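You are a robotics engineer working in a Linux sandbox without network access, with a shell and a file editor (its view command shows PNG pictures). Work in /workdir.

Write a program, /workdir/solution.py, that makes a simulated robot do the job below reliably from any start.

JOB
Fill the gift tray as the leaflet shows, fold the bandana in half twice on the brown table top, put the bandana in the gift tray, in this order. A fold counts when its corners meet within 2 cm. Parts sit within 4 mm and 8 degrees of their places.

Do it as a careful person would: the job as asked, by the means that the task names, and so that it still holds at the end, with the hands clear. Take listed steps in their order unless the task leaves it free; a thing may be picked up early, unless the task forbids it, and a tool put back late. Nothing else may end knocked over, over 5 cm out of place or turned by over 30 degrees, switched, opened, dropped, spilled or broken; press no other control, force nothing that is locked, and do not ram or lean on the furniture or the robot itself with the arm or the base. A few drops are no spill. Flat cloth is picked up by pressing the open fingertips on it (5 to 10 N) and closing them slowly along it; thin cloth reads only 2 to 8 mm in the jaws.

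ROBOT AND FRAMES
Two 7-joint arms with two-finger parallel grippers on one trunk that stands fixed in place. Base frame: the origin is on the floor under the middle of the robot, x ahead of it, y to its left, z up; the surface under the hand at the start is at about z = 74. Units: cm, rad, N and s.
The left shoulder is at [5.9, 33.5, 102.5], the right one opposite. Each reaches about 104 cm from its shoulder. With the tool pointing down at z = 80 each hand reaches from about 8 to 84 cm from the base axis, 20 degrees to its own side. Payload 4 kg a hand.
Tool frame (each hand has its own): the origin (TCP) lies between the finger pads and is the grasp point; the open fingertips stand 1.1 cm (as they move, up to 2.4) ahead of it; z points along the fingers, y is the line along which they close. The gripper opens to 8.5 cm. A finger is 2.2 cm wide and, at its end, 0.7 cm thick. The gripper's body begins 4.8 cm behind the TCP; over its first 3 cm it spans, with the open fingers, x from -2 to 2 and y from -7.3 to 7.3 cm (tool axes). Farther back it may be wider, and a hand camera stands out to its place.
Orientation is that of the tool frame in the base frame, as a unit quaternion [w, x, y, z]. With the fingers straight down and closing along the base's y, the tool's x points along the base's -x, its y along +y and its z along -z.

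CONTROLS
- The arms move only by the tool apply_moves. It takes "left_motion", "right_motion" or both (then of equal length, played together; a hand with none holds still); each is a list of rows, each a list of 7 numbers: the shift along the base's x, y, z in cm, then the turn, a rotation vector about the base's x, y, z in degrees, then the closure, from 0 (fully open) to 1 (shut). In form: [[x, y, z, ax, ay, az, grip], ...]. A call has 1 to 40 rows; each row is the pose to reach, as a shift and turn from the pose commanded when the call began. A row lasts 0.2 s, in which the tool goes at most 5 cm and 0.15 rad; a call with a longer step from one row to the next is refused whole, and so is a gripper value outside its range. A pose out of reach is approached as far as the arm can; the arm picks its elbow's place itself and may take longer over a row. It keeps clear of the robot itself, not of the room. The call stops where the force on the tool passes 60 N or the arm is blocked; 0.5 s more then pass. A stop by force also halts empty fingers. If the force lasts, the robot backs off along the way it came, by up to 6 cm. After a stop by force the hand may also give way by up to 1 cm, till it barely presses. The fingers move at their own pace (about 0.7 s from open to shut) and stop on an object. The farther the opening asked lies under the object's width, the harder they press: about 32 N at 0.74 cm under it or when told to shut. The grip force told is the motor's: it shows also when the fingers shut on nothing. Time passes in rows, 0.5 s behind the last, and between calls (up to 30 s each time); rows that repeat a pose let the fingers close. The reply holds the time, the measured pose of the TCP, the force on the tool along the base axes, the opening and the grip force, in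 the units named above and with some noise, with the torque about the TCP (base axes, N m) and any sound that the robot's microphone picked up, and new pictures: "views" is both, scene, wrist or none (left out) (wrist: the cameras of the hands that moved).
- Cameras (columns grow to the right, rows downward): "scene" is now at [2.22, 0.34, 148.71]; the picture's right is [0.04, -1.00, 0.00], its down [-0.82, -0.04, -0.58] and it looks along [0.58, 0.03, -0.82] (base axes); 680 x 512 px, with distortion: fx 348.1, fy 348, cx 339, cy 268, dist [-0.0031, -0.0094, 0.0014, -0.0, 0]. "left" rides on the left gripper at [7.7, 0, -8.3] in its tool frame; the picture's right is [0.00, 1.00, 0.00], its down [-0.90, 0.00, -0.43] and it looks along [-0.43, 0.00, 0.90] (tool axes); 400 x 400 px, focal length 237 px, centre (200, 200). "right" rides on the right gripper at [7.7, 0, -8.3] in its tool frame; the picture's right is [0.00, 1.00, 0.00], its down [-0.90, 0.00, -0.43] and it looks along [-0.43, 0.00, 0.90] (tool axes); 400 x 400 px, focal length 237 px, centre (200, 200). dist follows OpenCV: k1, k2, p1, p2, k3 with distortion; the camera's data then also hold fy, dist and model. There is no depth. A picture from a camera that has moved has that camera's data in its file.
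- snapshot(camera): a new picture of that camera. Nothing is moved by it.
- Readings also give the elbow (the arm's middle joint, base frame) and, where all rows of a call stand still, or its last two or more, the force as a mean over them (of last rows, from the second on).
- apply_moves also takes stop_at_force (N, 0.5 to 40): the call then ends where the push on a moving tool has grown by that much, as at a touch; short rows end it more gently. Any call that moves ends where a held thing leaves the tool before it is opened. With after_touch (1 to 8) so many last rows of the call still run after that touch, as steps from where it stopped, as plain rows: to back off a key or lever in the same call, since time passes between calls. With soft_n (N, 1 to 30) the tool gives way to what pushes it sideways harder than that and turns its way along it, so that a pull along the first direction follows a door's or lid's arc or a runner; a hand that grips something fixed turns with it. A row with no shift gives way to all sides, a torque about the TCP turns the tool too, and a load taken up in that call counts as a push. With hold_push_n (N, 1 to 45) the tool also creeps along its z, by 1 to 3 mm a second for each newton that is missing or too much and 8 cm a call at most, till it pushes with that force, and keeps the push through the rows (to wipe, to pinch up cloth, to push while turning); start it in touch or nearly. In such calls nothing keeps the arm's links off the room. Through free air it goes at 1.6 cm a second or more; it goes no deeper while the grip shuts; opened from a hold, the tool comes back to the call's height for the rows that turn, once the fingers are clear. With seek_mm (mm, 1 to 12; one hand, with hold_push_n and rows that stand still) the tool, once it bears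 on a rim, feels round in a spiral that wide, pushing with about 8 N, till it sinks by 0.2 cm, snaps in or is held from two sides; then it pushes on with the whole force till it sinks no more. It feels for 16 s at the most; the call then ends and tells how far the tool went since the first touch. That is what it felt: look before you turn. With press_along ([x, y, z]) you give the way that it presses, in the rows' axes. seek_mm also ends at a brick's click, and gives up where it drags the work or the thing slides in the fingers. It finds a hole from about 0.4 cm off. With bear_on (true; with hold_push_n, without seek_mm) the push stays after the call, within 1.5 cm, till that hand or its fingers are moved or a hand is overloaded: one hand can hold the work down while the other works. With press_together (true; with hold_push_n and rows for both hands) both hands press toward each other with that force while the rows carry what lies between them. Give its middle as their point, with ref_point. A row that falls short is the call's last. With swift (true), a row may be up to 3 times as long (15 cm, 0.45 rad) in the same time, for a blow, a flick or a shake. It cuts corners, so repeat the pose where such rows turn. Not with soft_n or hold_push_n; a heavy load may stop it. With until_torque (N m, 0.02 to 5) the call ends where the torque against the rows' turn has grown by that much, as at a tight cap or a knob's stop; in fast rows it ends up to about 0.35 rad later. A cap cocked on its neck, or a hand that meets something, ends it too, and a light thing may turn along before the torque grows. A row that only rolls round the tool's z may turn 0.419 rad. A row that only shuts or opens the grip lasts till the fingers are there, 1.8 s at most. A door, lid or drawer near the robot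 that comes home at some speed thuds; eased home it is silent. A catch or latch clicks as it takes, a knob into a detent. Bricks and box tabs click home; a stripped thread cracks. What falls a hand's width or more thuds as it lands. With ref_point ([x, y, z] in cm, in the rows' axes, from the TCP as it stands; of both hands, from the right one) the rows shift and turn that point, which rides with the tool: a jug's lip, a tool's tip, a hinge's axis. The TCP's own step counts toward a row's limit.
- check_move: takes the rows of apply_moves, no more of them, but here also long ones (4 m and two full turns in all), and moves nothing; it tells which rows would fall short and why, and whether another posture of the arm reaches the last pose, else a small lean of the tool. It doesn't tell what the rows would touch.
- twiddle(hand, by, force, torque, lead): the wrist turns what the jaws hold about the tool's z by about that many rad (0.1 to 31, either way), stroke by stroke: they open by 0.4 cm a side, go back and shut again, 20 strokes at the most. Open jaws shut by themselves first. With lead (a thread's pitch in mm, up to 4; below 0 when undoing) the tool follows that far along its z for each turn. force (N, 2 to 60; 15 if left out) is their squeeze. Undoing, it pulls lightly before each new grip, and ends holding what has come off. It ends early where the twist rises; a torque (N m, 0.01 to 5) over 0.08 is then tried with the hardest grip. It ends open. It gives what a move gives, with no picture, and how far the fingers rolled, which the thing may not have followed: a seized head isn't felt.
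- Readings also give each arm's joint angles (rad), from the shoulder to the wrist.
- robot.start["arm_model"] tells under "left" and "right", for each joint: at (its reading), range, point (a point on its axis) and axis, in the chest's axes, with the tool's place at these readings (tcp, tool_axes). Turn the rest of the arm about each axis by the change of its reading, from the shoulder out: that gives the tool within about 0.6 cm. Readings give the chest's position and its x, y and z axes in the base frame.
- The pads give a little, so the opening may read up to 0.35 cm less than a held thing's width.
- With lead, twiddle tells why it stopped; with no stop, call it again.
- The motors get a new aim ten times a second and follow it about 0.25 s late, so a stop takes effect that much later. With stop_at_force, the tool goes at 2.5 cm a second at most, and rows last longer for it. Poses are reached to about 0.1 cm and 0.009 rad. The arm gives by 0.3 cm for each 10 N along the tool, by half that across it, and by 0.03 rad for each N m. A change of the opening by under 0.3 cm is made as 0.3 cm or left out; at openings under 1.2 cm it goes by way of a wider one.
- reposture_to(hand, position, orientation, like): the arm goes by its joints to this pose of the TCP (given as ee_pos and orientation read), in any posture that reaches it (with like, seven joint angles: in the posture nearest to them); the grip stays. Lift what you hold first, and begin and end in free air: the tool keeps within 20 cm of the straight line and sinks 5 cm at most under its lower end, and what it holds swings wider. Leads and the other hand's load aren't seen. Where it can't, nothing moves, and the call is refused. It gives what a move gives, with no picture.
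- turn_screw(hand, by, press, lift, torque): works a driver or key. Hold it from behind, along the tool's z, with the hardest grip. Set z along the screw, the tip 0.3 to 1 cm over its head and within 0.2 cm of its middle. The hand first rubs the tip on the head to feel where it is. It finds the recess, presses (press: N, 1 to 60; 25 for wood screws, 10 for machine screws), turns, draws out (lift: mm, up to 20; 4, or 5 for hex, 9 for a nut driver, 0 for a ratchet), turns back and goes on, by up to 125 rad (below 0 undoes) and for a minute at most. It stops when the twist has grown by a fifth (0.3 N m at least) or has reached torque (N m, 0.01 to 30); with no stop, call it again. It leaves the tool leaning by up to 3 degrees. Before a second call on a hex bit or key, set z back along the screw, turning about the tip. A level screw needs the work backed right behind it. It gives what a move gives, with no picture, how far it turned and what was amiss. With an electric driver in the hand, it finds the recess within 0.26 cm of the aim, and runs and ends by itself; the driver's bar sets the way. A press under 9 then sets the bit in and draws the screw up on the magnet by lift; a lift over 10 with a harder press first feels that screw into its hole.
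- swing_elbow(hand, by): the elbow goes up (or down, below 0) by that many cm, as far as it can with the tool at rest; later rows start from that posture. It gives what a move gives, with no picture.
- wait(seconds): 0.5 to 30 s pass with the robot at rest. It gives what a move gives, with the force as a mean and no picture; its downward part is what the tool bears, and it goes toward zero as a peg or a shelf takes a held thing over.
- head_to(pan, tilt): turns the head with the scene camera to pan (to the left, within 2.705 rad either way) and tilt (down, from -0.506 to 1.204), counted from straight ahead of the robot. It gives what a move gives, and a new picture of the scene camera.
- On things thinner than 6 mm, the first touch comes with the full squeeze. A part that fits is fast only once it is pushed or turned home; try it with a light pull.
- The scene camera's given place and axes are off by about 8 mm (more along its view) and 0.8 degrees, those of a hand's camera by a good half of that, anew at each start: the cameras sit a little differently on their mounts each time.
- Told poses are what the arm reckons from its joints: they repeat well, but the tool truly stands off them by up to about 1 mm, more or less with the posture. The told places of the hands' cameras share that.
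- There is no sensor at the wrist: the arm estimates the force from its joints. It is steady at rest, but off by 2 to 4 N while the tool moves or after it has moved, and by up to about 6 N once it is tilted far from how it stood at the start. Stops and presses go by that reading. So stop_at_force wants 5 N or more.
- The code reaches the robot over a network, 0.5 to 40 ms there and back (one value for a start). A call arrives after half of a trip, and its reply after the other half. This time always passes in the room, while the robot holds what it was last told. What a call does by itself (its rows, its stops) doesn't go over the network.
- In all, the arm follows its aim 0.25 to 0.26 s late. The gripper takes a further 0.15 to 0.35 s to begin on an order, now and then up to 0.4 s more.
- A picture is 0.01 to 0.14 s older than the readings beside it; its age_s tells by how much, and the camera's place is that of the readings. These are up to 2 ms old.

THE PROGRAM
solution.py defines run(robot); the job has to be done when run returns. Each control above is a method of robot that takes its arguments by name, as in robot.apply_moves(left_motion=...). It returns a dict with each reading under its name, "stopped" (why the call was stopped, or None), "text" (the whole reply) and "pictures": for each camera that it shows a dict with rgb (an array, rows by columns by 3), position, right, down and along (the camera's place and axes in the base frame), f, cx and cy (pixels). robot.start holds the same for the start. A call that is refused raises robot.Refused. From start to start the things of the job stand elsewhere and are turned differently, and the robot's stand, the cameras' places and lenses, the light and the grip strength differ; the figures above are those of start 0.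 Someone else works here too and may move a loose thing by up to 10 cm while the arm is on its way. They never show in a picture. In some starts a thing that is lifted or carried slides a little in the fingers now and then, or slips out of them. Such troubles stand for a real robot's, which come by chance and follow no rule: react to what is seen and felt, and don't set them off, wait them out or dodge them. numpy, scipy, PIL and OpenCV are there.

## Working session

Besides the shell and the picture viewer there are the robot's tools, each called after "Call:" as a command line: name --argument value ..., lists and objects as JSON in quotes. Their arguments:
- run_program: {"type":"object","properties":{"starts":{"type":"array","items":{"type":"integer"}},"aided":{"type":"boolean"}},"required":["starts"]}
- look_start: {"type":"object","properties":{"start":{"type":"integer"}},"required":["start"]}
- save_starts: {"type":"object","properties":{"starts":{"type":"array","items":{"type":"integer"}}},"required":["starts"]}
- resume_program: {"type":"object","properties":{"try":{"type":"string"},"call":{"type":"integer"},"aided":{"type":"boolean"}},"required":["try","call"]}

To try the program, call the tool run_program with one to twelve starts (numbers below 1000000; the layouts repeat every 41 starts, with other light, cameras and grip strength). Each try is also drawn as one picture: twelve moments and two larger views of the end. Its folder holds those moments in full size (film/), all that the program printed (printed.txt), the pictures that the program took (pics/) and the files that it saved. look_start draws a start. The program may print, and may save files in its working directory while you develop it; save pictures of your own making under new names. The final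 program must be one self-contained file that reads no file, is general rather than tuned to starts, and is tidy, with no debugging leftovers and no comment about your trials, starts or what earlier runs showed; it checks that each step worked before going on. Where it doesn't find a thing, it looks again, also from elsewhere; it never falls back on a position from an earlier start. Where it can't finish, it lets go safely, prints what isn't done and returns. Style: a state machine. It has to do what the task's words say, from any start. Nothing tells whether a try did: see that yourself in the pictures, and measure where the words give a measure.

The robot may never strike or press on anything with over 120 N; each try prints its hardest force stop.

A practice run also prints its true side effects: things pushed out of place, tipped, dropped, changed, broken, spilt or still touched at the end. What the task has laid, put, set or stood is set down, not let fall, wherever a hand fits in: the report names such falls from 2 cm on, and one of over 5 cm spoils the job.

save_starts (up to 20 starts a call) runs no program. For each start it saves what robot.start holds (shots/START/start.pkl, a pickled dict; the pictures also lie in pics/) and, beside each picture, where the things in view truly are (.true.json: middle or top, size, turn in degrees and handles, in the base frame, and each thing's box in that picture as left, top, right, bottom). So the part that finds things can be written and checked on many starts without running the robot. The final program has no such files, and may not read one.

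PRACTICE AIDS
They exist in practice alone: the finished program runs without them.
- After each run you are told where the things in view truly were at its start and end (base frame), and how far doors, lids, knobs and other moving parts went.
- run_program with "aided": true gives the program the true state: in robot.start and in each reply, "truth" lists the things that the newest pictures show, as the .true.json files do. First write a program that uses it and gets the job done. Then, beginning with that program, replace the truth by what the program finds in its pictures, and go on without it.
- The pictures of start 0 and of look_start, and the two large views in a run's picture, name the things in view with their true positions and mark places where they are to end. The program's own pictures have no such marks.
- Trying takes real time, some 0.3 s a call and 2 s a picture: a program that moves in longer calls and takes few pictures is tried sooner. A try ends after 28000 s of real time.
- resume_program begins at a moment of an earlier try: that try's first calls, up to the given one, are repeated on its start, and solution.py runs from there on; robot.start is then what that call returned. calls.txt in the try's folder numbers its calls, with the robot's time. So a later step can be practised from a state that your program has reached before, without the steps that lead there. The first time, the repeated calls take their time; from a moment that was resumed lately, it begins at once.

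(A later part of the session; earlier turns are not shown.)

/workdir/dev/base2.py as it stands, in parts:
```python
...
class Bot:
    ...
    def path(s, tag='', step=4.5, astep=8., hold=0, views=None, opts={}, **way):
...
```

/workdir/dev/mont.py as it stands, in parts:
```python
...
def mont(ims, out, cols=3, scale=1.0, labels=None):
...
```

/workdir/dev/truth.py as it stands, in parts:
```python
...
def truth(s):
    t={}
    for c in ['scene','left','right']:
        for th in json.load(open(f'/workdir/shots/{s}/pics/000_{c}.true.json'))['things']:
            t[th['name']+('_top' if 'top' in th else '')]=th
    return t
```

```bash
cd /workdir; for s in 37 28; do grep -A1 'press\|lift\|^up\|ERR\|hand' runs/011_start$s/printed.txt | grep -v '^--\|^lift\|^up\|^over\|^away' | cut -c1-150; echo; done
```

```text
press    l t20.5 (43s) p [55.04 24.94 76.56] err   F [-2.5, -0.4, 8.5] w 0.19 gf 39.0 q7 -0.9
press    r t20.5 (43s) p [54.73  0.55 76.55] err   F [0.1, -0.2, 8.4] w 0.19 gf 39.0 q7 -1.9
    cloth [[40.3, 29.7, 74.2], [40.0, -3.4, 74.1], [69.4, -4.3, 74.3], [70.0, 29.4, 74.1]] open 0.88 top 76.9 {}
    cloth [[54.8, 29.5, 76.6], [53.9, -3.4, 76.1], [56.2, -3.7, 76.3], [56.9, 28.9, 76.4]] open 0.1 top 92.9 {}
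['left_joint angles: [0.393, 1.292, 0.915, 0.789, -0.796, 1.747, -1.332]', 'right_joint angles: [0.475, 1.471, 0.342, 0.075, -0.531, 1.941, -2.08]', '
ERR short

press    l t14.3 (20s) p [53.4  22.14 76.52] err   F [-0.8, -0.5, 8.0] w 0.2 gf 32.1 q7 -1.0
press    r t14.3 (20s) p [54.76  1.9  76.55] err   F [1.3, 0.0, 7.4] w 0.2 gf 32.2 q7 -2.1
    cloth [[38.1, 27.4, 74.2], [40.6, -5.3, 74.1], [69.9, -3.8, 74.3], [67.8, 29.7, 74.1]] open 0.87 top 76.9 {}
    cloth [[53.1, 28.3, 76.5], [54.5, -4.0, 76.1], [57.5, -4.3, 76.6], [54.4, 28.0, 76.2]] open 0.1 top 93.0 {}
    cloth [[57.8, 29.0, 74.1], [60.0, -4.1, 74.2], [60.1, -4.6, 74.5], [58.4, 28.9, 74.2]] open 0.5 top 76.1 {}
press    r t36.1 (15s) p [51.39 12.   76.64] err   F [1.9, 0.7, 7.3] w 0.76 gf 19.0 q7 -0.9
    cloth [[58.1, 27.7, 74.1], [60.3, -2.3, 74.2], [60.5, -2.7, 74.5], [59.1, 26.7, 74.2]] open 0.43 top 77.8 {}
    cloth [[58.1, 15.9, 76.2], [59.1, 14.0, 76.2], [60.5, 11.7, 77.0], [57.6, 16.1, 77.5]] open 0.1 top 93.1 {}
    cloth [[58.7, 17.9, 74.3], [58.7, 17.8, 74.1], [59.8, 16.2, 74.1], [59.2, 16.3, 74.6]] open 0.26 top 78.4 {}
press    r t56.1 (15s) p [51.96  1.39 76.72] err   F [0.3, -2.8, 8.3] w 0.29 gf 31.3 q7 -0.8
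    cloth [[58.7, 17.0, 74.3], [58.7, 17.0, 74.1], [59.9, 15.4, 74.1], [59.4, 14.4, 74.7]] open 0.25 top 78.2 {}
    cloth [[58.4, 1.9, 82.5], [58.5, 0.6, 82.4], [57.2, -0.7, 82.4], [59.0, 2.6, 85.6]] open 0.08 top 101.0 {}
['left_joint angles: [0.4, 0.59, 1.304, 1.695, -0.593, 1.323, -0.552]', 'right_joint angles: [-0.637, 1.443, -0.284, 0.072, 0.096, 1.84, 0.85]', 'righ
ERR short
```

```bash
cd /workdir; ls; ls dev runs; cat dev/base2.py; cat dev/kin0.py
```

```text
dev
pics
runs
shots
solution.py
start0
tmp
dev:
base0.py
base1.py
base2.py
cl1.py
kin0.py
mont.py
truth.py

runs:
002_start1
004_start0
005_start0
006_start37
007_start18
007_start28
007_start37
008_start18
008_start28
008_start37
009_start28
009_start37
010_start37
011_start28
011_start37
import numpy as np, cv2, pickle, time
from scipy.spatial.transform import Rotation as Rot
np.set_printoptions(precision=2, suppress=True, linewidth=200)
def rotv(v): return Rot.from_rotvec(np.asarray(v,float), degrees=True).as_matrix()
def qmat(q): return Rot.from_quat([q[1], q[2], q[3], q[0]]).as_matrix()
def tip(w): return 1.1+np.sqrt(32.66-(w/2-0.55)**2)-4.355
def unit(v): v=np.asarray(v,float); return v/np.linalg.norm(v)
DOWN=np.diag([-1.,1.,-1.])
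class Pose:
    def __init__(s,p,yaw,lean=(0,0),w=None):
        s.p=np.array(p,float); s.yaw=float(yaw); s.lean=np.array(lean[:2],float); s.w=w
    @property
    def R(s): return rotv([s.lean[1],-s.lean[0],0])@rotv([0,0,s.yaw])@DOWN
    def but(s,p=None,yaw=None,lean=None,w=None,d=(0,0,0)):
        return Pose((s.p if p is None else np.array(p))+d, s.yaw if yaw is None else yaw, s.lean if lean is None else lean, s.w if w is None else w)
    def mix(s,o,t): return Pose(s.p+(o.p-s.p)*t,s.yaw+(o.yaw-s.yaw)*t,s.lean+(o.lean-s.lean)*t,s.w+(o.w-s.w)*t)
def tip_pose(p,yaw,lean=(0,0),w=0):
    P=Pose(p,yaw,lean,w); P.p=P.p-P.R[:,2]*tip(w); return P
SH={'left':np.array([5.9,33.5,102.5]),'right':np.array([5.9,-33.5,102.5])}
def azim(h,p): return np.degrees(np.arctan2(p[1]-SH[h][1],p[0]-SH[h][0]))
def near_yaw(y,ref,per=360): return y+per*round((ref-y)/per)
class Bot:
    def __init__(s, robot):
        s.r = robot; s.last = robot.start; s.log=[]; s.truth={}
        s.w={h: 0. if robot.start[h+'_grasp_force']>5 else min(8.5,robot.start[h+'_gripper_width']) for h in SH}
        s.take(robot.start)
    def pose(s, h):
        p=np.array(s.last[h+'_ee_pos'], float); R=qmat(s.last[h+'_orientation']); zz=R[:,2]
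        n=np.hypot(*zz[:2]); lean=zz[:2]/max(n,1e-9)*np.degrees(np.arctan2(n,-zz[2]))
        M=rotv([lean[1],-lean[0],0]).T@R@DOWN
        yaw=near_yaw(np.degrees(np.arctan2(M[1,0],M[0,0])),azim(h,p)+180+(1 if h=='right' else -1)*np.degrees(s.last[h+'_joint angles'][6]))
        return Pose(p,yaw,lean,s.w[h])
    def take(s, rep, tag=''):
        if 'left_ee_pos' in rep: s.last = rep
        for t in rep.get('truth',[]): s.truth[t['name']+('_top' if 'top' in t else '')]=t
        s.log.append((tag, rep))
        return rep
    def path(s, tag='', step=4.5, astep=8., hold=0, views=None, opts={}, **way):
        cur={h:s.pose(h) for h in way}; pts={h:[] for h in way}
        for k in range(len(next(iter(way.values())))):
            n=1
            for h in way:
                o=way[h][k]; c=cur[h]
                if o.w is None: way[h][k]=o=o.but(w=c.w)
                n=max(n,int(np.ceil(max(np.linalg.norm(o.p-c.p)/step,np.hypot(o.yaw-c.yaw,np.linalg.norm(o.lean-c.lean)*1.3)/astep)-1e-6)))
            for h in way:
                pts[h]+=[cur[h].mix(way[h][k],(i+1)/n) for i in range(n)]; cur[h]=way[h][k]
        for h in way: pts[h]+=[cur[h]]*hold
        N=len(pts[h]); i=0
        while i<N:
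            base={h:s.pose(h) for h in way}; j=i
            while j<N and j-i<40 and all(abs(pts[h][j].yaw-base[h].yaw)<165 for h in way): j+=1
            rows={h:[[*map(float,o.p-base[h].p),*map(float,Rot.from_matrix(o.R@base[h].R.T).as_rotvec(degrees=True)),float(np.clip(1-o.w/8.5,0,1))] for o in pts[h][i:j]] for h in way}
            rep=s.raw(tag,views if j==N else None,opts,target={h:pts[h][j-1].p for h in way},**rows)
            if rep['stopped']: break
            if not opts and any(np.linalg.norm(s.pose(h).p-pts[h][j-1].p)>2 for h in way): print([l for l in rep['text'].split('\n') if 'hand' in l or 'angles' in l]); raise RuntimeError('short')
            i=j
        return rep
    def raw(s, tag='', views=None, opts={}, target=None, **rows):
        kw=dict(opts)
        if views: kw['views']=views
        t0=time.time()
        rep=s.take(s.r.apply_moves(**{h+'_motion':r for h,r in rows.items()},**kw),tag)
        for h in rows:
            s.w[h]=8.5*(1-rows[h][-1][6])
            p=s.pose(h).p
            print(f"{tag:8s} {h[0]} t{rep['time_s']:.1f} ({time.time()-t0:.0f}s) p",p,'err',(p-target[h]) if target else '',(rep['stopped'] or '')[:30],'F',rep[h+'_force'],'w',rep[h+'_gripper_width'],'gf',rep[h+'_grasp_force'],'q7 %.1f'%rep[h+'_joint angles'][6])
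        if views and 'bandana' in s.truth: s.cloth()
        return rep
    def cloth(s):
        t=s.truth['bandana']; print('    cloth',t['own_corners'],'open',t.get('lies_open'),'top',t['top_z'],{k:v for k,v in t.items() if k not in('name','centre','corners','top_z','own_corners','lies_open')})
    def go(s,h,P,tag='',**kw):
        return s.path(tag,**{h:[P]},**kw)
    def snap(s,c):
        r=s.take(s.r.snapshot(camera=c),'snap'); 
        if 'bandana' in s.truth: s.cloth()
        return r
    def save(s):
        pickle.dump(s.log, open('log.pkl', 'wb'))
class Kin:
    def __init__(s, start, h):
        m=start['arm_model'][h]; c=np.array(start['chest position']); A=np.array(start['chest axes']).T
        s.q0=np.array(m['at']); s.lim=np.array(m['range']); s.pt=np.array(m['point'])@A.T+c; s.ax=np.array(m['axis'])@A.T
        s.ax/=np.linalg.norm(s.ax,axis=1)[:,None]
        s.tcp=A@np.array(m['tcp'])+c; s.R0=Rot.from_matrix(A@np.array(m['tool_axes']).T).as_matrix()
    def fk(s,q):
        R=np.eye(3); t=np.zeros(3); P=[];W=[]
        for i in range(7):
            P.append(R@s.pt[i]+t); W.append(R@s.ax[i])
            Ri=cv2.Rodrigues(s.ax[i]*(q[i]-s.q0[i]))[0]
            t=t+R@(s.pt[i]-Ri@s.pt[i]); R=R@Ri
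        p=R@s.tcp+t; P=np.array(P); W=np.array(W)
        return p,R@s.R0,np.vstack([np.cross(W,p-P).T,W.T*30]),P
    def ik(s,q,p,R,it=30):
        q=np.array(q,float)
        for _ in range(it):
            p1,R1,J,_=s.fk(q)
            e=np.r_[p-p1,30*cv2.Rodrigues(R@R1.T)[0].ravel()]
            if np.linalg.norm(e)<0.02: break
            e*=min(1,5/np.linalg.norm(e))
            q+=J.T@np.linalg.solve(J@J.T+0.5*np.eye(6),e)
        return q,np.linalg.norm(e)
```

```bash
cd /workdir; cat dev/cl1.py; cat dev/truth.py; cat dev/mont.py; tail -n 30 solution.py; ls runs/011_start28 runs/011_start28/pics
```

```text
z=lambda p,h: np.array([p[0],p[1],h])
G=lambda w: float(1-w/8.5)
def flat(v): return unit([v[0],v[1],0])
def yaw_y(d): return np.degrees(np.arctan2(d[1],d[0]))-90   # yaw with tool y along d
def pinch(b, spec, w0=3.0, out=0.3, push=7, follow=True, views='wrist', n=8):
    """spec: hand -> (edge point, inward dir, yaw, lean)"""
    c={h:v[0]+v[1]*(w0/2-out) for h,v in spec.items()}
    b.path('over',**{h:[tip_pose(z(c[h],84),*spec[h][2:],w0)] for h in spec})
    b.path('near',**{h:[tip_pose(z(c[h],74.5+1.1*np.sin(np.radians(np.linalg.norm(spec[h][3])))),*spec[h][2:],w0)] for h in spec})
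    rows={}
    for h,(p,f,*_) in spec.items():
        k=w0/2 if follow else 0
        rows[h]=[[0,0,0,0,0,0,G(w0)]]*3+[[*map(float,f*k*t),0,0,0,G(w0*(1-t))] for t in np.linspace(0,1,n+1)[1:]]
        rows[h]+=[rows[h][-1]]*2
    return b.raw('press',opts=dict(hold_push_n=push),views=views,**rows)
def run(robot):
    b = Bot(robot)
    try: exp(b, robot)
    except RuntimeError as e: print('ERR',e)
    finally:
        b.save(); pass
def corners(b): return [np.array(c) for c in b.truth['bandana']['own_corners']]
def fold1(b,w0=3.0,out=0.3,inb=2.2,follow=True,tilt=30,H=11.5,views='wrist'):
    cs=corners(b)
    cs.sort(key=lambda c:c[0]); 
    A,B=sorted(cs[:2],key=lambda c:-c[1]); D,C=sorted(cs[2:],key=lambda c:-c[1])
    e=flat(D-C); f=flat((A+B)-(D+C))
    Y=dict(left=near_yaw(yaw_y(f),270,180),right=near_yaw(yaw_y(f),90,180))
    pd=D-e*inb; pc=C+e*inb
    pinch(b,dict(left=(pd,f,Y['left'],(0,0)),right=(pc,f,Y['right'],(0,0))),w0,out,follow=follow,views=views)
    p0={h:b.pose(h).p for h in Y}
    e2=flat(A-B); L=np.linalg.norm(pd-pc); mid=(A+B)/2-f*(w0-out)
    q=dict(left=mid+e2*L/2,right=mid-e2*L/2)
    def arc(h,t):
        return tip_pose(z(p0[h]+(q[h]-p0[h])*(1-np.cos(np.pi*t))/2, 74.2+H*np.sin(np.pi*t)+0.8*t),Y[h],-f*tilt*t,0)
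    def way(ts): return {h:[arc(h,t) for t in ts] for h in q}
    b.path('mid',step=2,views=views,**way(np.linspace(0.05,0.6,12)))
    b.path('end',step=2,views=views,**way(np.linspace(0.65,1,8)))
    b.path('open',**{h:[b.pose(h).but(w=3.5)] for h in q},hold=1,views=views)
    b.path('up',**{h:[b.pose(h).but(d=-b.pose(h).R[:,2]*5),Pose(z(q[h],88),Y[h],(0,0),8.5)] for h in q},views='both')
def fold2(b,h='right',w0=4.0,out=0.4,tilt=20,H=11.5,frac=0.45,views='both'):
    cs=corners(b); cs.sort(key=lambda c:c[1])
    S=(cs[0]+cs[1])/2; T=(cs[2]+cs[3])/2
    f=flat(T-S); e=np.array([f[1],-f[0],0])
    Y=near_yaw(yaw_y(f),0 if h=='right' else 360,180)
    if h=='right': Y=near_yaw(yaw_y(f),180,180)
    b.go('left',Pose([45,50,98],270,(0,0),8.5),'away')
    p=S+e*16.5*frac
    pinch(b,{h:(p,f,Y,(0,0))},w0,out,views='wrist')
    p0=b.pose(h).p; q=T+e*16.5*frac-f*(w0-out)
    def arc(t):
        return tip_pose(z(p0+(q-p0)*(1-np.cos(np.pi*t))/2, 74.2+H*np.sin(np.pi*t)+1.2*t),Y,-f*tilt*t,0)
    b.path('mid',step=2,views=views,**{h:[arc(t) for t in np.linspace(0.05,0.6,12)]})
    b.path('end',step=2,views=views,**{h:[arc(t) for t in np.linspace(0.65,1,8)]})
    b.go(h,b.pose(h).but(w=4),'open',hold=1)
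    b.path('up',**{h:[b.pose(h).but(d=-b.pose(h).R[:,2]*5),Pose(z(q-f*7+e*0,92),Y,(0,0),8.5)]},views='both')
def drape(b, ends, d, Y, L, tilt=25, extra=1.5, floor=74., views=None, zend=0.9, w_open=3.0):
    """ends: hand -> where the fingertips end; d: drag direction"""
    def at(h,t):
        return tip_pose(z(ends[h]-d*(L+extra)*(1-t), floor+zend+(L-zend+0.5)*(1-t)),Y[h],-d*tilt*t,0)
    b.path('carry',step=3,hold=3,views=views,**{h:[b.pose(h).but(p=z(at(h,0).p,b.pose(h).p[2]),yaw=Y[h]),at(h,0)] for h in ends})
    b.path('drape',step=1.5,views=views,**{h:[at(h,t) for t in np.linspace(0.1,1,10)] for h in ends})
    b.path('open',**{h:[b.pose(h).but(w=w_open)] for h in ends})
    b.path('up',**{h:[b.pose(h).but(d=-b.pose(h).R[:,2]*4),Pose(z(ends[h]-d*8,92),Y[h],(0,0),8.5)] for h in ends},views='both')
def lift(b,hs,H,views=None):
    b.path('lift',step=2,views=views,**{h:[b.pose(h).but(p=z(b.pose(h).p,H))] for h in hs})
def mfold1(b,w0=4.,inb=4.,sgn=1,tilt=25):
    cs=corners(b); cs.sort(key=lambda c:c[0]); 
    A,B=sorted(cs[:2],key=lambda c:-c[1]); D,C=sorted(cs[2:],key=lambda c:-c[1])
    Lm=(A+D)/2; Rm=(B+C)/2; e=flat(Lm-Rm); f=np.array([e[1],-e[0],0])
    Y=dict(left=near_yaw(yaw_y(f),270,180),right=near_yaw(yaw_y(f),90,180))
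    P=dict(left=Lm-e*inb,right=Rm+e*inb)
    pinch(b,{h:(P[h],f,Y[h],(0,0)) for h in P},w0,w0/2,follow=False,views='wrist',push=8)
    lift(b,P,74+2.4+18,'both')
    drape(b,{h:P[h]+f*(sgn*8-2) for h in P},f*sgn,Y,16.5-w0/2,tilt)
def mfold2(b,w0=5.,frac=0.0,tilt=25):
    cs=corners(b); cs.sort(key=lambda c:c[1])
    S=(cs[0]+cs[1])/2; T=(cs[2]+cs[3])/2
    f=flat(T-S); e=np.array([f[1],-f[0],0]); c=np.array(b.truth['bandana']['centre'])
    p=(S+T)/2; p=p+e*((c-p)@e)*(1-frac)
    h='right'; Y={h:near_yaw(yaw_y(f),180,180)}
    b.go('left',Pose([45,50,98],270,(0,0),8.5),'away')
    pinch(b,{h:(p,f,Y[h],(0,0))},w0,w0/2,follow=False,views='wrist',push=8)
    lift(b,[h],74+2.4+18,'both')
    drape(b,{h:p-f*10},-f,Y,16.5-w0/2,tilt)
    return p-f*10,f,Y
def stow(b,p,f,Y,w0=4,out=1.0,tilt=20):
    h='right'
    pinch(b,{h:(p-f*1.5,f,Y[h],(0,0))},w0,out,follow=False,views='wrist',push=8)
    lift(b,[h],74+2.4+25,'both')
    t=b.truth['gift tray_top']; a=np.radians(t['yaw']); c=np.array(t['top']); d=np.array([np.sin(a),-np.cos(a),0])
    Y={h:near_yaw(yaw_y(d),180,180)}
    drape(b,{h:c+d*7},d,Y,15,tilt,extra=0,floor=74.4,w_open=2.0)
import json, glob, numpy as np
def truth(s):
    t={}
    for c in ['scene','left','right']:
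        for th in json.load(open(f'/workdir/shots/{s}/pics/000_{c}.true.json'))['things']:
            t[th['name']+('_top' if 'top' in th else '')]=th
    return t
import sys, cv2, numpy as np
def mont(ims, out, cols=3, scale=1.0, labels=None):
    ims=[cv2.resize(i,None,fx=scale,fy=scale,interpolation=cv2.INTER_CUBIC if scale>1 else cv2.INTER_AREA) for i in ims]
    h=max(i.shape[0] for i in ims); w=max(i.shape[1] for i in ims)
    rows=(len(ims)+cols-1)//cols
    o=np.zeros((rows*h,cols*w,3),np.uint8)
    for k,i in enumerate(ims):
        y,x=(k//cols)*h,(k%cols)*w
        o[y:y+i.shape[0],x:x+i.shape[1]]=i
        if labels: cv2.putText(o,str(labels[k]),(x+4,y+16),0,0.55,(0,255,255),1,cv2.LINE_AA)
    cv2.imwrite(out,o)
if __name__=='__main__':
    out,cols,scale=sys.argv[1],int(sys.argv[2]),float(sys.argv[3])
    mont([cv2.imread(f) for f in sys.argv[4:]],out,cols,scale,[f.split('/')[-1][:-4] for f in sys.argv[4:]])
    A,B=sorted(cs[:2],key=lambda c:-c[1]); D,C=sorted(cs[2:],key=lambda c:-c[1])
    Lm=(A+D)/2; Rm=(B+C)/2; e=flat(Lm-Rm); f=np.array([e[1],-e[0],0])
    Y=dict(left=near_yaw(yaw_y(f),270,180),right=near_yaw(yaw_y(f),90,180))
    P=dict(left=Lm-e*inb,right=Rm+e*inb)
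    pinch(b,{h:(P[h],f,Y[h],(0,0)) for h in P},w0,w0/2,follow=False,views='wrist',push=8)
    lift(b,P,74+2.4+18,'both')
    drape(b,{h:P[h]+f*(sgn*8-2) for h in P},f*sgn,Y,16.5-w0/2,tilt)
def mfold2(b,w0=5.,frac=0.0,tilt=25):
    cs=corners(b); cs.sort(key=lambda c:c[1])
    S=(cs[0]+cs[1])/2; T=(cs[2]+cs[3])/2
    f=flat(T-S); e=np.array([f[1],-f[0],0]); c=np.array(b.truth['bandana']['centre'])
    p=(S+T)/2; p=p+e*((c-p)@e)*(1-frac)
    h='right'; Y={h:near_yaw(yaw_y(f),180,180)}
    b.go('left',Pose([45,50,98],270,(0,0),8.5),'away')
    pinch(b,{h:(p,f,Y[h],(0,0))},w0,w0/2,follow=False,views='wrist',push=8)
    lift(b,[h],74+2.4+18,'both')
    drape(b,{h:p-f*10},-f,Y,16.5-w0/2,tilt)
    return p-f*10,f,Y
def stow(b,p,f,Y,w0=4,out=1.0,tilt=20):
    h='right'
    pinch(b,{h:(p-f*1.5,f,Y[h],(0,0))},w0,out,follow=False,views='wrist',push=8)
    lift(b,[h],74+2.4+25,'both')
    t=b.truth['gift tray_top']; a=np.radians(t['yaw']); c=np.array(t['top']); d=np.array([np.sin(a),-np.cos(a),0])
    Y={h:near_yaw(yaw_y(d),180,180)}
    drape(b,{h:c+d*7},d,Y,15,tilt,extra=0,floor=74.4,w_open=2.0)
def exp(b, robot):
    x=b.truth['bandana']['centre'][0]
    if x==54.8: mfold1(b,sgn=1)
    elif x==54.0: mfold1(b,sgn=-1,inb=6,tilt=15)
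    stow(b,*mfold2(b))
runs/011_start28:
calls.txt
film
film.png
log.pkl
pics
printed.txt
solution.py

runs/011_start28/pics:
000_left.json
000_left.png
000_right.json
000_right.png
000_scene.json
000_scene.png
005_left.json
005_left.png
005_right.json
005_right.png
007_left.json
007_left.png
007_right.json
007_right.png
007_scene.json
007_scene.png
012_left.json
012_left.png
012_right.json
012_right.png
012_scene.json
012_scene.png
017_right.json
017_right.png
018_right.json
018_right.png
018_scene.json
018_scene.png
023_right.json
023_right.png
023_scene.json
023_scene.png
026_right.json
026_right.png
028_right.json
028_right.png
028_scene.json
028_scene.png
```

View /workdir/runs/011_start28/film.png

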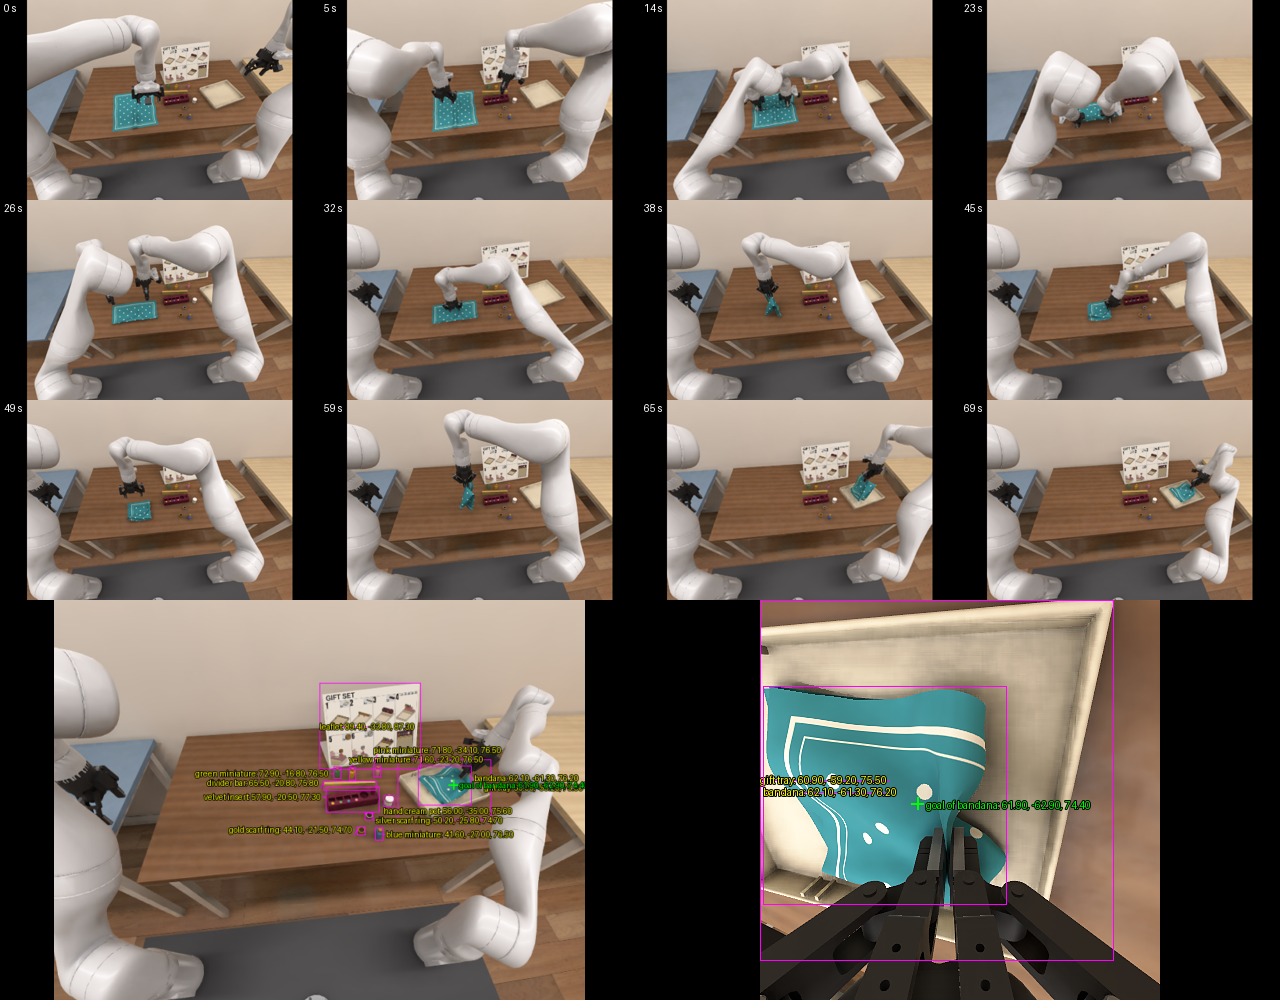

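```bash
cd /workdir; cat runs/011_start28/printed.txt | cut -c1-260; python3 -c "
import sys; sys.path.insert(0,'dev')
from truth import truth
for k,v in truth(0).items(): print(k,v)
"
```

```text
over     l t5.2 (6s) p [47.06 13.31 93.2 ] err [-0.01 -0.02 -0.02]  F [0.9, -1.9, -1.0] w 5.92 gf 0.1 q7 0.2
over     r t5.2 (6s) p [ 52.07 -22.73  94.31] err [-0.03 -0.02 -0.04]  F [1.1, -1.4, 1.1] w 5.8 gf 0.1 q7 -2.3
over     l t9.1 (6s) p [53.37 22.2  86.31] err [-0.01  0.04  0.04]  F [1.1, -1.1, -0.4] w 4.12 gf 0.0 q7 -1.1
over     r t9.1 (6s) p [54.7   1.8  86.28] err [0.03 0.01 0.01]  F [1.4, 0.3, 1.2] w 4.0 gf 0.1 q7 -2.1
near     l t10.2 (3s) p [53.4  22.22 76.79] err [0.02 0.06 0.02]  F [-0.2, -0.6, -0.2] w 4.12 gf 0.1 q7 -1.0
near     r t10.2 (3s) p [54.68  1.74 76.8 ] err [ 0.01 -0.05  0.03]  F [1.4, -0.8, 1.4] w 4.0 gf 0.1 q7 -2.1
press    l t14.3 (20s) p [53.4  22.14 76.52] err   F [-0.8, -0.5, 8.0] w 0.2 gf 32.1 q7 -1.0
press    r t14.3 (20s) p [54.76  1.9  76.55] err   F [1.3, 0.0, 7.4] w 0.2 gf 32.2 q7 -2.1
    cloth [[38.1, 27.4, 74.2], [40.6, -5.3, 74.1], [69.9, -3.8, 74.3], [67.8, 29.7, 74.1]] open 0.87 top 76.9 {}
lift     l t16.6 (13s) p [53.4  22.17 94.1 ] err [ 0.    0.03 -0.3 ]  F [1.4, -1.5, -0.8] w 0.2 gf 31.6 q7 -1.2
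lift     r t16.6 (13s) p [54.63  1.8  93.86] err [-0.13 -0.1  -0.54]  F [2.1, 0.6, 0.1] w 0.2 gf 31.6 q7 -2.1
    cloth [[53.1, 28.3, 76.5], [54.5, -4.0, 76.1], [57.5, -4.3, 76.6], [54.4, 28.0, 76.2]] open 0.1 top 93.0 {}
carry    l t18.6 (10s) p [59.31 22.57 91.39] err [-0.06  0.03 -0.04]  F [-0.6, -1.3, -0.7] w 0.2 gf 31.6 q7 -1.2
carry    r t18.6 (10s) p [60.7   2.14 91.42] err [ 0.04 -0.03 -0.01]  F [1.6, 0.1, 0.5] w 0.2 gf 31.5 q7 -2.1
drape    l t23.1 (24s) p [42.76 21.49 77.26] err [-0.01  0.    0.01]  F [1.1, -1.2, -0.7] w 0.2 gf 31.8 q7 -0.5
drape    r t23.1 (24s) p [44.06  1.13 77.29] err [-0.    0.01  0.04]  F [1.1, -0.8, 1.7] w 0.2 gf 32.3 q7 -2.4
open     l t24.4 (6s) p [42.76 21.49 77.26] err [0. 0. 0.]  F [1.3, -1.1, -0.7] w 3.01 gf 0.2 q7 -0.5
open     r t24.4 (6s) p [44.06  1.13 77.29] err [0. 0. 0.]  F [1.3, -0.5, 1.6] w 3.01 gf 0.1 q7 -2.4
up       l t26.2 (4s) p [51.41 22.03 91.99] err [ 0.03 -0.01 -0.01]  F [0.2, -1.3, 0.2] w 8.51 gf 0.2 q7 -1.2
up       r t26.2 (4s) p [52.65  1.64 91.97] err [-0.02 -0.02 -0.03]  F [1.2, -0.8, 0.9] w 8.51 gf 0.1 q7 -2.1
    cloth [[57.8, 29.0, 74.1], [60.0, -4.1, 74.2], [60.1, -4.6, 74.5], [58.4, 28.9, 74.2]] open 0.5 top 76.1 {}
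away     l t28.1 (2s) p [44.97 50.04 98.03] err [-0.03  0.04  0.03]  F [0.5, -0.7, -0.2] w 8.51 gf 0.2 q7 -0.5
over     r t31.1 (2s) p [51.28 11.95 86.13] err [-0.02  0.11  0.01]  F [0.7, -0.9, 1.4] w 5.0 gf 0.0 q7 -0.9
near     r t32.2 (2s) p [51.38 11.79 76.68] err [ 0.08 -0.05  0.06]  F [0.5, -0.6, 0.6] w 5.0 gf 0.0 q7 -0.9
press    r t36.1 (15s) p [51.39 12.   76.64] err   F [1.9, 0.7, 7.3] w 0.76 gf 19.0 q7 -0.9
    cloth [[58.1, 27.7, 74.1], [60.3, -2.3, 74.2], [60.5, -2.7, 74.5], [59.1, 26.7, 74.2]] open 0.43 top 77.8 {}
lift     r t38.4 (10s) p [51.35 11.78 93.87] err [-0.04 -0.22 -0.53]  F [0.6, -0.5, 0.3] w 0.43 gf 8.8 q7 -0.8
    cloth [[58.1, 15.9, 76.2], [59.1, 14.0, 76.2], [60.5, 11.7, 77.0], [57.6, 16.1, 77.5]] open 0.1 top 93.1 {}
carry    r t40.1 (6s) p [50.97 17.31 90.9 ] err [-0.01 -0.03 -0.03]  F [0.8, -0.7, 1.0] w 0.43 gf 8.8 q7 -0.9
drape    r t45.4 (23s) p [51.92  0.84 77.04] err [-0.03  0.   -0.07]  F [1.6, 0.4, 2.0] w 0.43 gf 8.9 q7 -0.4
open     r t47.5 (6s) p [51.91  0.85 77.16] err [-0.01  0.01  0.12]  F [1.5, 0.0, 0.9] w 3.04 gf 0.1 q7 -0.4
up       r t49.2 (4s) p [51.46  9.75 91.95] err [ 0.04 -0.1  -0.05]  F [1.7, -0.6, -0.7] w 8.51 gf 0.1 q7 -0.8
    cloth [[58.7, 17.9, 74.3], [58.7, 17.8, 74.1], [59.8, 16.2, 74.1], [59.2, 16.3, 74.6]] open 0.26 top 78.4 {}
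over     r t50.5 (1s) p [51.94  1.45 86.36] err [0.02 0.09 0.09]  F [0.5, 0.2, -0.2] w 4.0 gf 0.0 q7 -0.7
near     r t51.6 (2s) p [51.87  1.36 76.76] err [-0.05 -0.   -0.01]  F [1.3, -1.1, 0.2] w 4.0 gf 0.2 q7 -0.8
press    r t56.1 (15s) p [51.96  1.39 76.72] err   F [0.3, -2.8, 8.3] w 0.29 gf 31.3 q7 -0.8
    cloth [[58.7, 17.0, 74.3], [58.7, 17.0, 74.1], [59.9, 15.4, 74.1], [59.4, 14.4, 74.7]] open 0.25 top 78.2 {}
lift     r t59.2 (13s) p [ 51.82   1.38 100.99] err [-0.14 -0.01 -0.41]  F [0.8, -0.1, -0.9] w 0.29 gf 31.6 q7 -0.7
    cloth [[58.4, 1.9, 82.5], [58.5, 0.6, 82.4], [57.2, -0.7, 82.4], [59.0, 2.6, 85.6]] open 0.08 top 101.0 {}
carry    r t64.9 (28s) p [ 59.88 -55.2   92.41] err [ 0.05 -0.03  0.08]  F [-0.1, 0.1, 1.5] w 0.29 gf 31.6 q7 0.5
drape    r t68.8 (25s) p [ 63.04 -67.63  80.24] err [-0.89  2.84  2.65]  F [1.4, 0.9, 1.4] w 0.29 gf 31.8 q7 0.8
['left_joint angles: [0.4, 0.59, 1.304, 1.695, -0.593, 1.323, -0.552]', 'right_joint angles: [-0.637, 1.443, -0.284, 0.072, 0.096, 1.84, 0.85]', 'right hand out of reach, approached as far as the arm can: row 17 (row 17: joint 4 at its end (1 is at the shoulde
ERR short
gift tray {'name': 'gift tray', 'centre': [55.1, -31.2, 75.5], 'size': [21.8, 28.4, 3.0], 'yaw': 78.0, 'tilt': 0, 'foot_top_z': [74.0, 77.0], 'box': [65, 70, 255, 287]}
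divider bar {'name': 'divider bar', 'centre': [66.0, -1.5, 75.8], 'size': [20.9, 1.2, 3.6], 'yaw': -90.0, 'tilt': 0, 'foot_top_z': [74.0, 77.6], 'box': [272, 249, 400, 269]}
velvet insert {'name': 'velvet insert', 'centre': [52.6, -9.8, 77.3], 'size': [20.0, 5.6, 6.6], 'yaw': -174.0, 'tilt': 0, 'foot_top_z': [74.0, 80.6], 'box': [277, 101, 344, 251]}
yellow miniature {'name': 'yellow miniature', 'centre': [70.9, -9.4, 76.5], 'size': [2.4, 1.6, 5.0], 'yaw': -170.0, 'tilt': 0, 'foot_top_z': [74.0, 79.0], 'box': [279, 269, 284, 284]}
green miniature {'name': 'green miniature', 'centre': [49.9, -1.0, 76.5], 'size': [2.4, 1.6, 5.0], 'yaw': 21.0, 'tilt': 0, 'foot_top_z': [74.0, 79.0], 'box': [360, 150, 397, 177]}
blue miniature {'name': 'blue miniature', 'centre': [43.3, -1.8, 76.5], 'size': [2.4, 1.6, 5.0], 'yaw': 80.0, 'tilt': 0, 'foot_top_z': [74.0, 79.0], 'box': [365, 101, 400, 121]}
pink miniature {'name': 'pink miniature', 'centre': [62.0, 2.0, 76.5], 'size': [2.4, 1.6, 5.0], 'yaw': 62.0, 'tilt': 0, 'foot_top_z': [74.0, 79.0], 'box': [354, 226, 388, 255]}
hand cream pot {'name': 'hand cream pot', 'centre': [51.4, 8.2, 75.6], 'size': [3.2, 3.2, 3.3], 'yaw': 172.0, 'tilt': 0, 'foot_top_z': [74.0, 77.3]}
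gold scarf ring {'name': 'gold scarf ring', 'centre': [35.7, -11.8, 74.7], 'size': [2.6, 2.6, 1.5], 'yaw': -62.0, 'tilt': 0, 'foot_top_z': [74.0, 75.5], 'box': [298, 21, 327, 51]}
silver scarf ring {'name': 'silver scarf ring', 'centre': [42.2, 9.1, 74.7], 'size': [2.6, 2.6, 1.5], 'yaw': 12.0, 'tilt': 0, 'foot_top_z': [74.0, 75.5]}
bandana {'name': 'bandana', 'centre': [56.4, 33.0, 74.2], 'corners': [[38.9, 47.7, 74.2], [41.2, 16.0, 74.1], [73.7, 17.4, 74.3], [71.8, 50.4, 74.1]], 'top_z': 76.0, 'own_corners': [[38.9, 47.7, 74.2], [41.2, 16.0, 74.1], [73.7, 17.4, 74.3], [71.8, 50.4, 74.1]], 'lies_open': 0.94}
brown table top_top {'name': 'brown table top', 'top': [70.5, 2.0, 74.0], 'size': [143.0, 73.0], 'yaw': -90.0}
gift tray_top {'name': 'gift tray', 'top': [58.9, -32.0, 74.4], 'size': [20.8, 19.8], 'yaw': 78.0}
```

```bash
cd /workdir; ls runs/004_start0/pics/*.png; python3 dev/mont.py tmp/m.png 4 1 $(ls runs/004_start0/pics/*right.png)
```

```text
runs/004_start0/pics/000_left.png
runs/004_start0/pics/000_right.png
runs/004_start0/pics/000_scene.png
runs/004_start0/pics/005_right.png
runs/004_start0/pics/006_right.png
runs/004_start0/pics/008_right.png
runs/004_start0/pics/010_right.png
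runs/004_start0/pics/011_right.png
runs/004_start0/pics/013_right.png
runs/004_start0/pics/014_right.png
runs/004_start0/pics/015_right.png
runs/004_start0/pics/018_right.png
runs/004_start0/pics/019_right.png
runs/004_start0/pics/022_right.png
```

View /workdir/tmp/m.png

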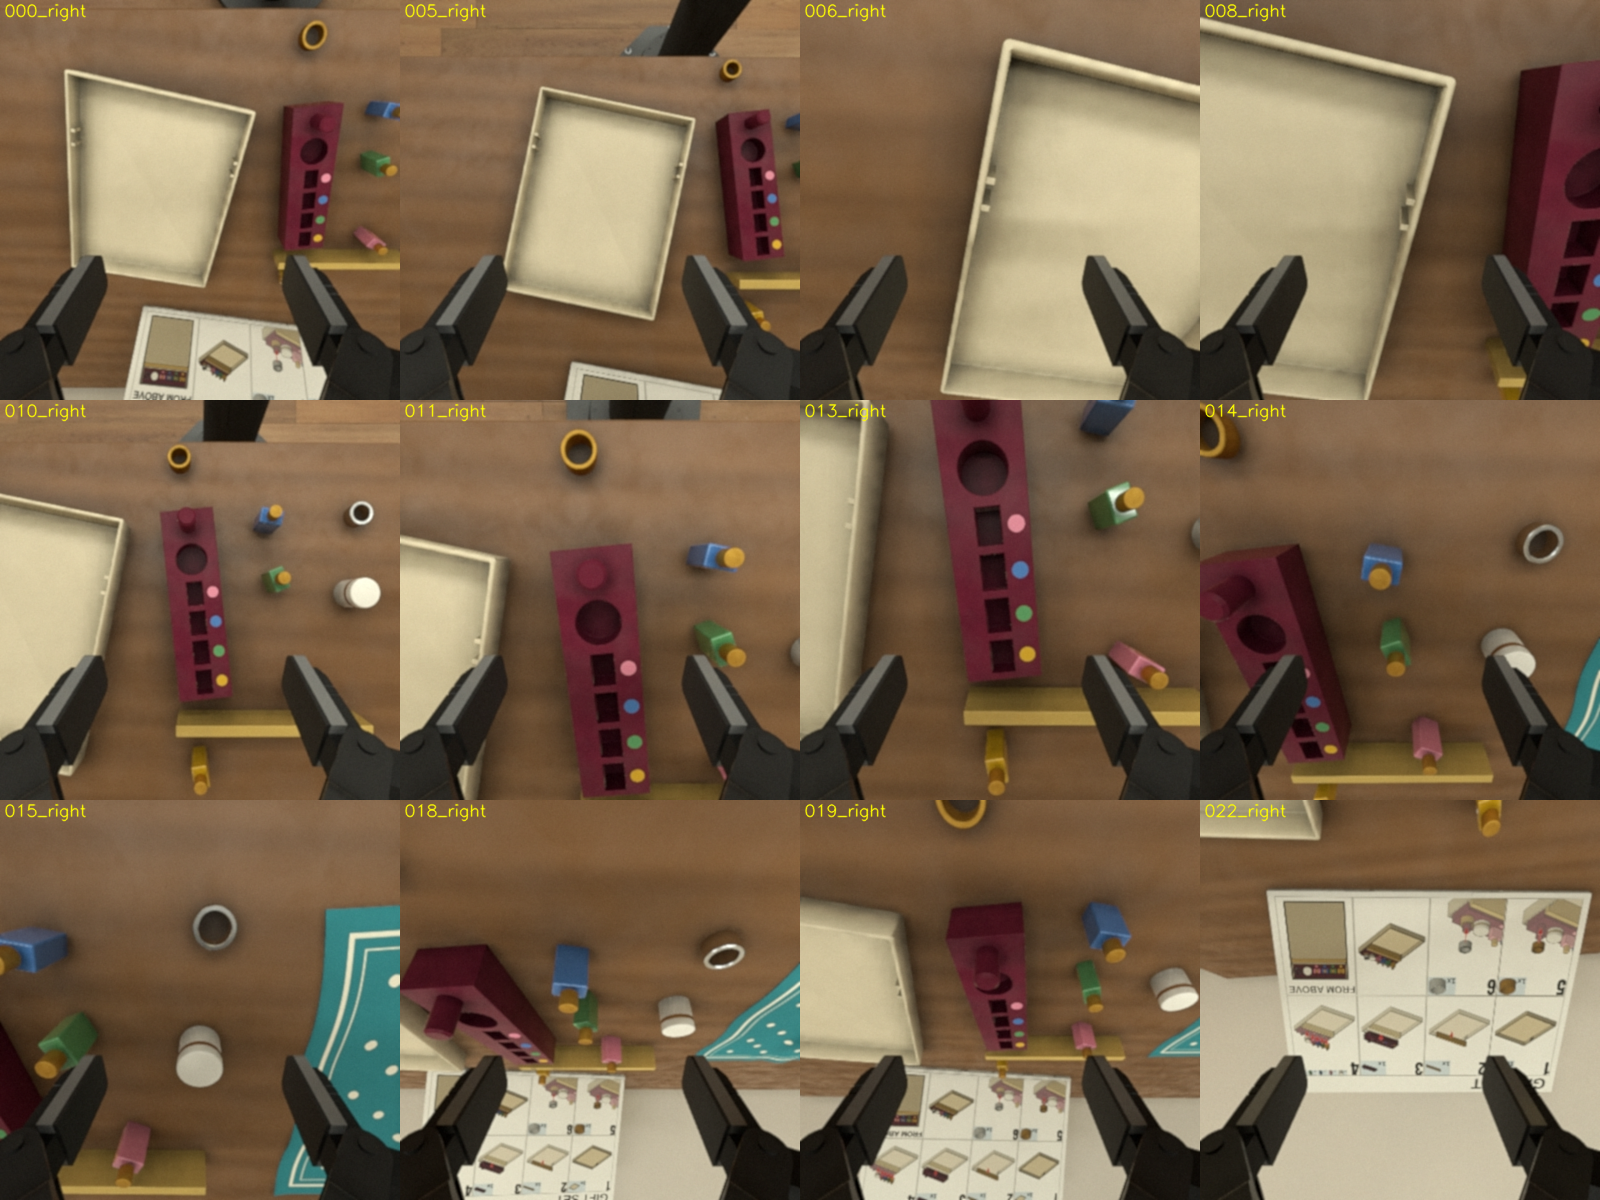

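```bash
cd /workdir; cat runs/004_start0/pics/013_right.json; echo; python3 - <<'E'
import pickle,numpy as np,cv2
L=pickle.load(open('runs/004_start0/log.pkl','rb'))
P=[r for t,r in L if r.get('pictures',{}).get('right')]
print(len(P)); r=P[6]; print({k:v for k,v in r['pictures']['right'].items() if k!='rgb'}, r['right_ee_pos'], r['right_orientation'])
s=pickle.load(open('shots/0/start.pkl','rb')); print(s['arm_model']['right']['range'])
import sys; sys.path.insert(0,'dev')
from mont import mont
c=lambda i,x,y,w: cv2.resize(P[i]['pictures']['right']['rgb'][y:y+w,x:x+w,::-1],(400,400),interpolation=cv2.INTER_CUBIC)
mont([c(2,150,155,80),c(3,170,170,80),c(6,130,30,130),c(6,280,60,80),c(7,140,130,80),c(8,160,90,80),c(8,160,215,80),c(9,130,140,80),c(9,285,115,80),c(9,0,130,130),c(5,140,15,80),c(10,150,90,110)],'tmp/m.png',4)
E
```

```text
{"position": [54.02, -9.64, 94.91], "right": [-0.0004, 1.0, 0.0023], "down": [0.9852, -0.0001, 0.1716], "along": [0.1716, 0.0024, -0.9852], "f": 237.0, "cx": 200.0, "cy": 200.0, "age_s": 0.02}
11
{'position': array([38.75, -1.14, 92.26]), 'right': array([0.0046, 1.    , 0.0052]), 'down': array([ 0.9011, -0.0064,  0.4336]), 'along': array([ 0.4336,  0.0028, -0.9011]), 'f': 237.0, 'cx': 200.0, 'cy': 200.0, 'age_s': 0.022} [46.46, -1.03, 83.92] [0.002, 0.002, 1.0, 0.003]
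[[-3.05433, 3.05433], [-2.19911, 2.19911], [-3.05433, 3.05433], [0.03491, 2.53073], [-3.05433, 3.05433], [-2.04204, 2.04204], [-3.05433, 3.05433]]
```

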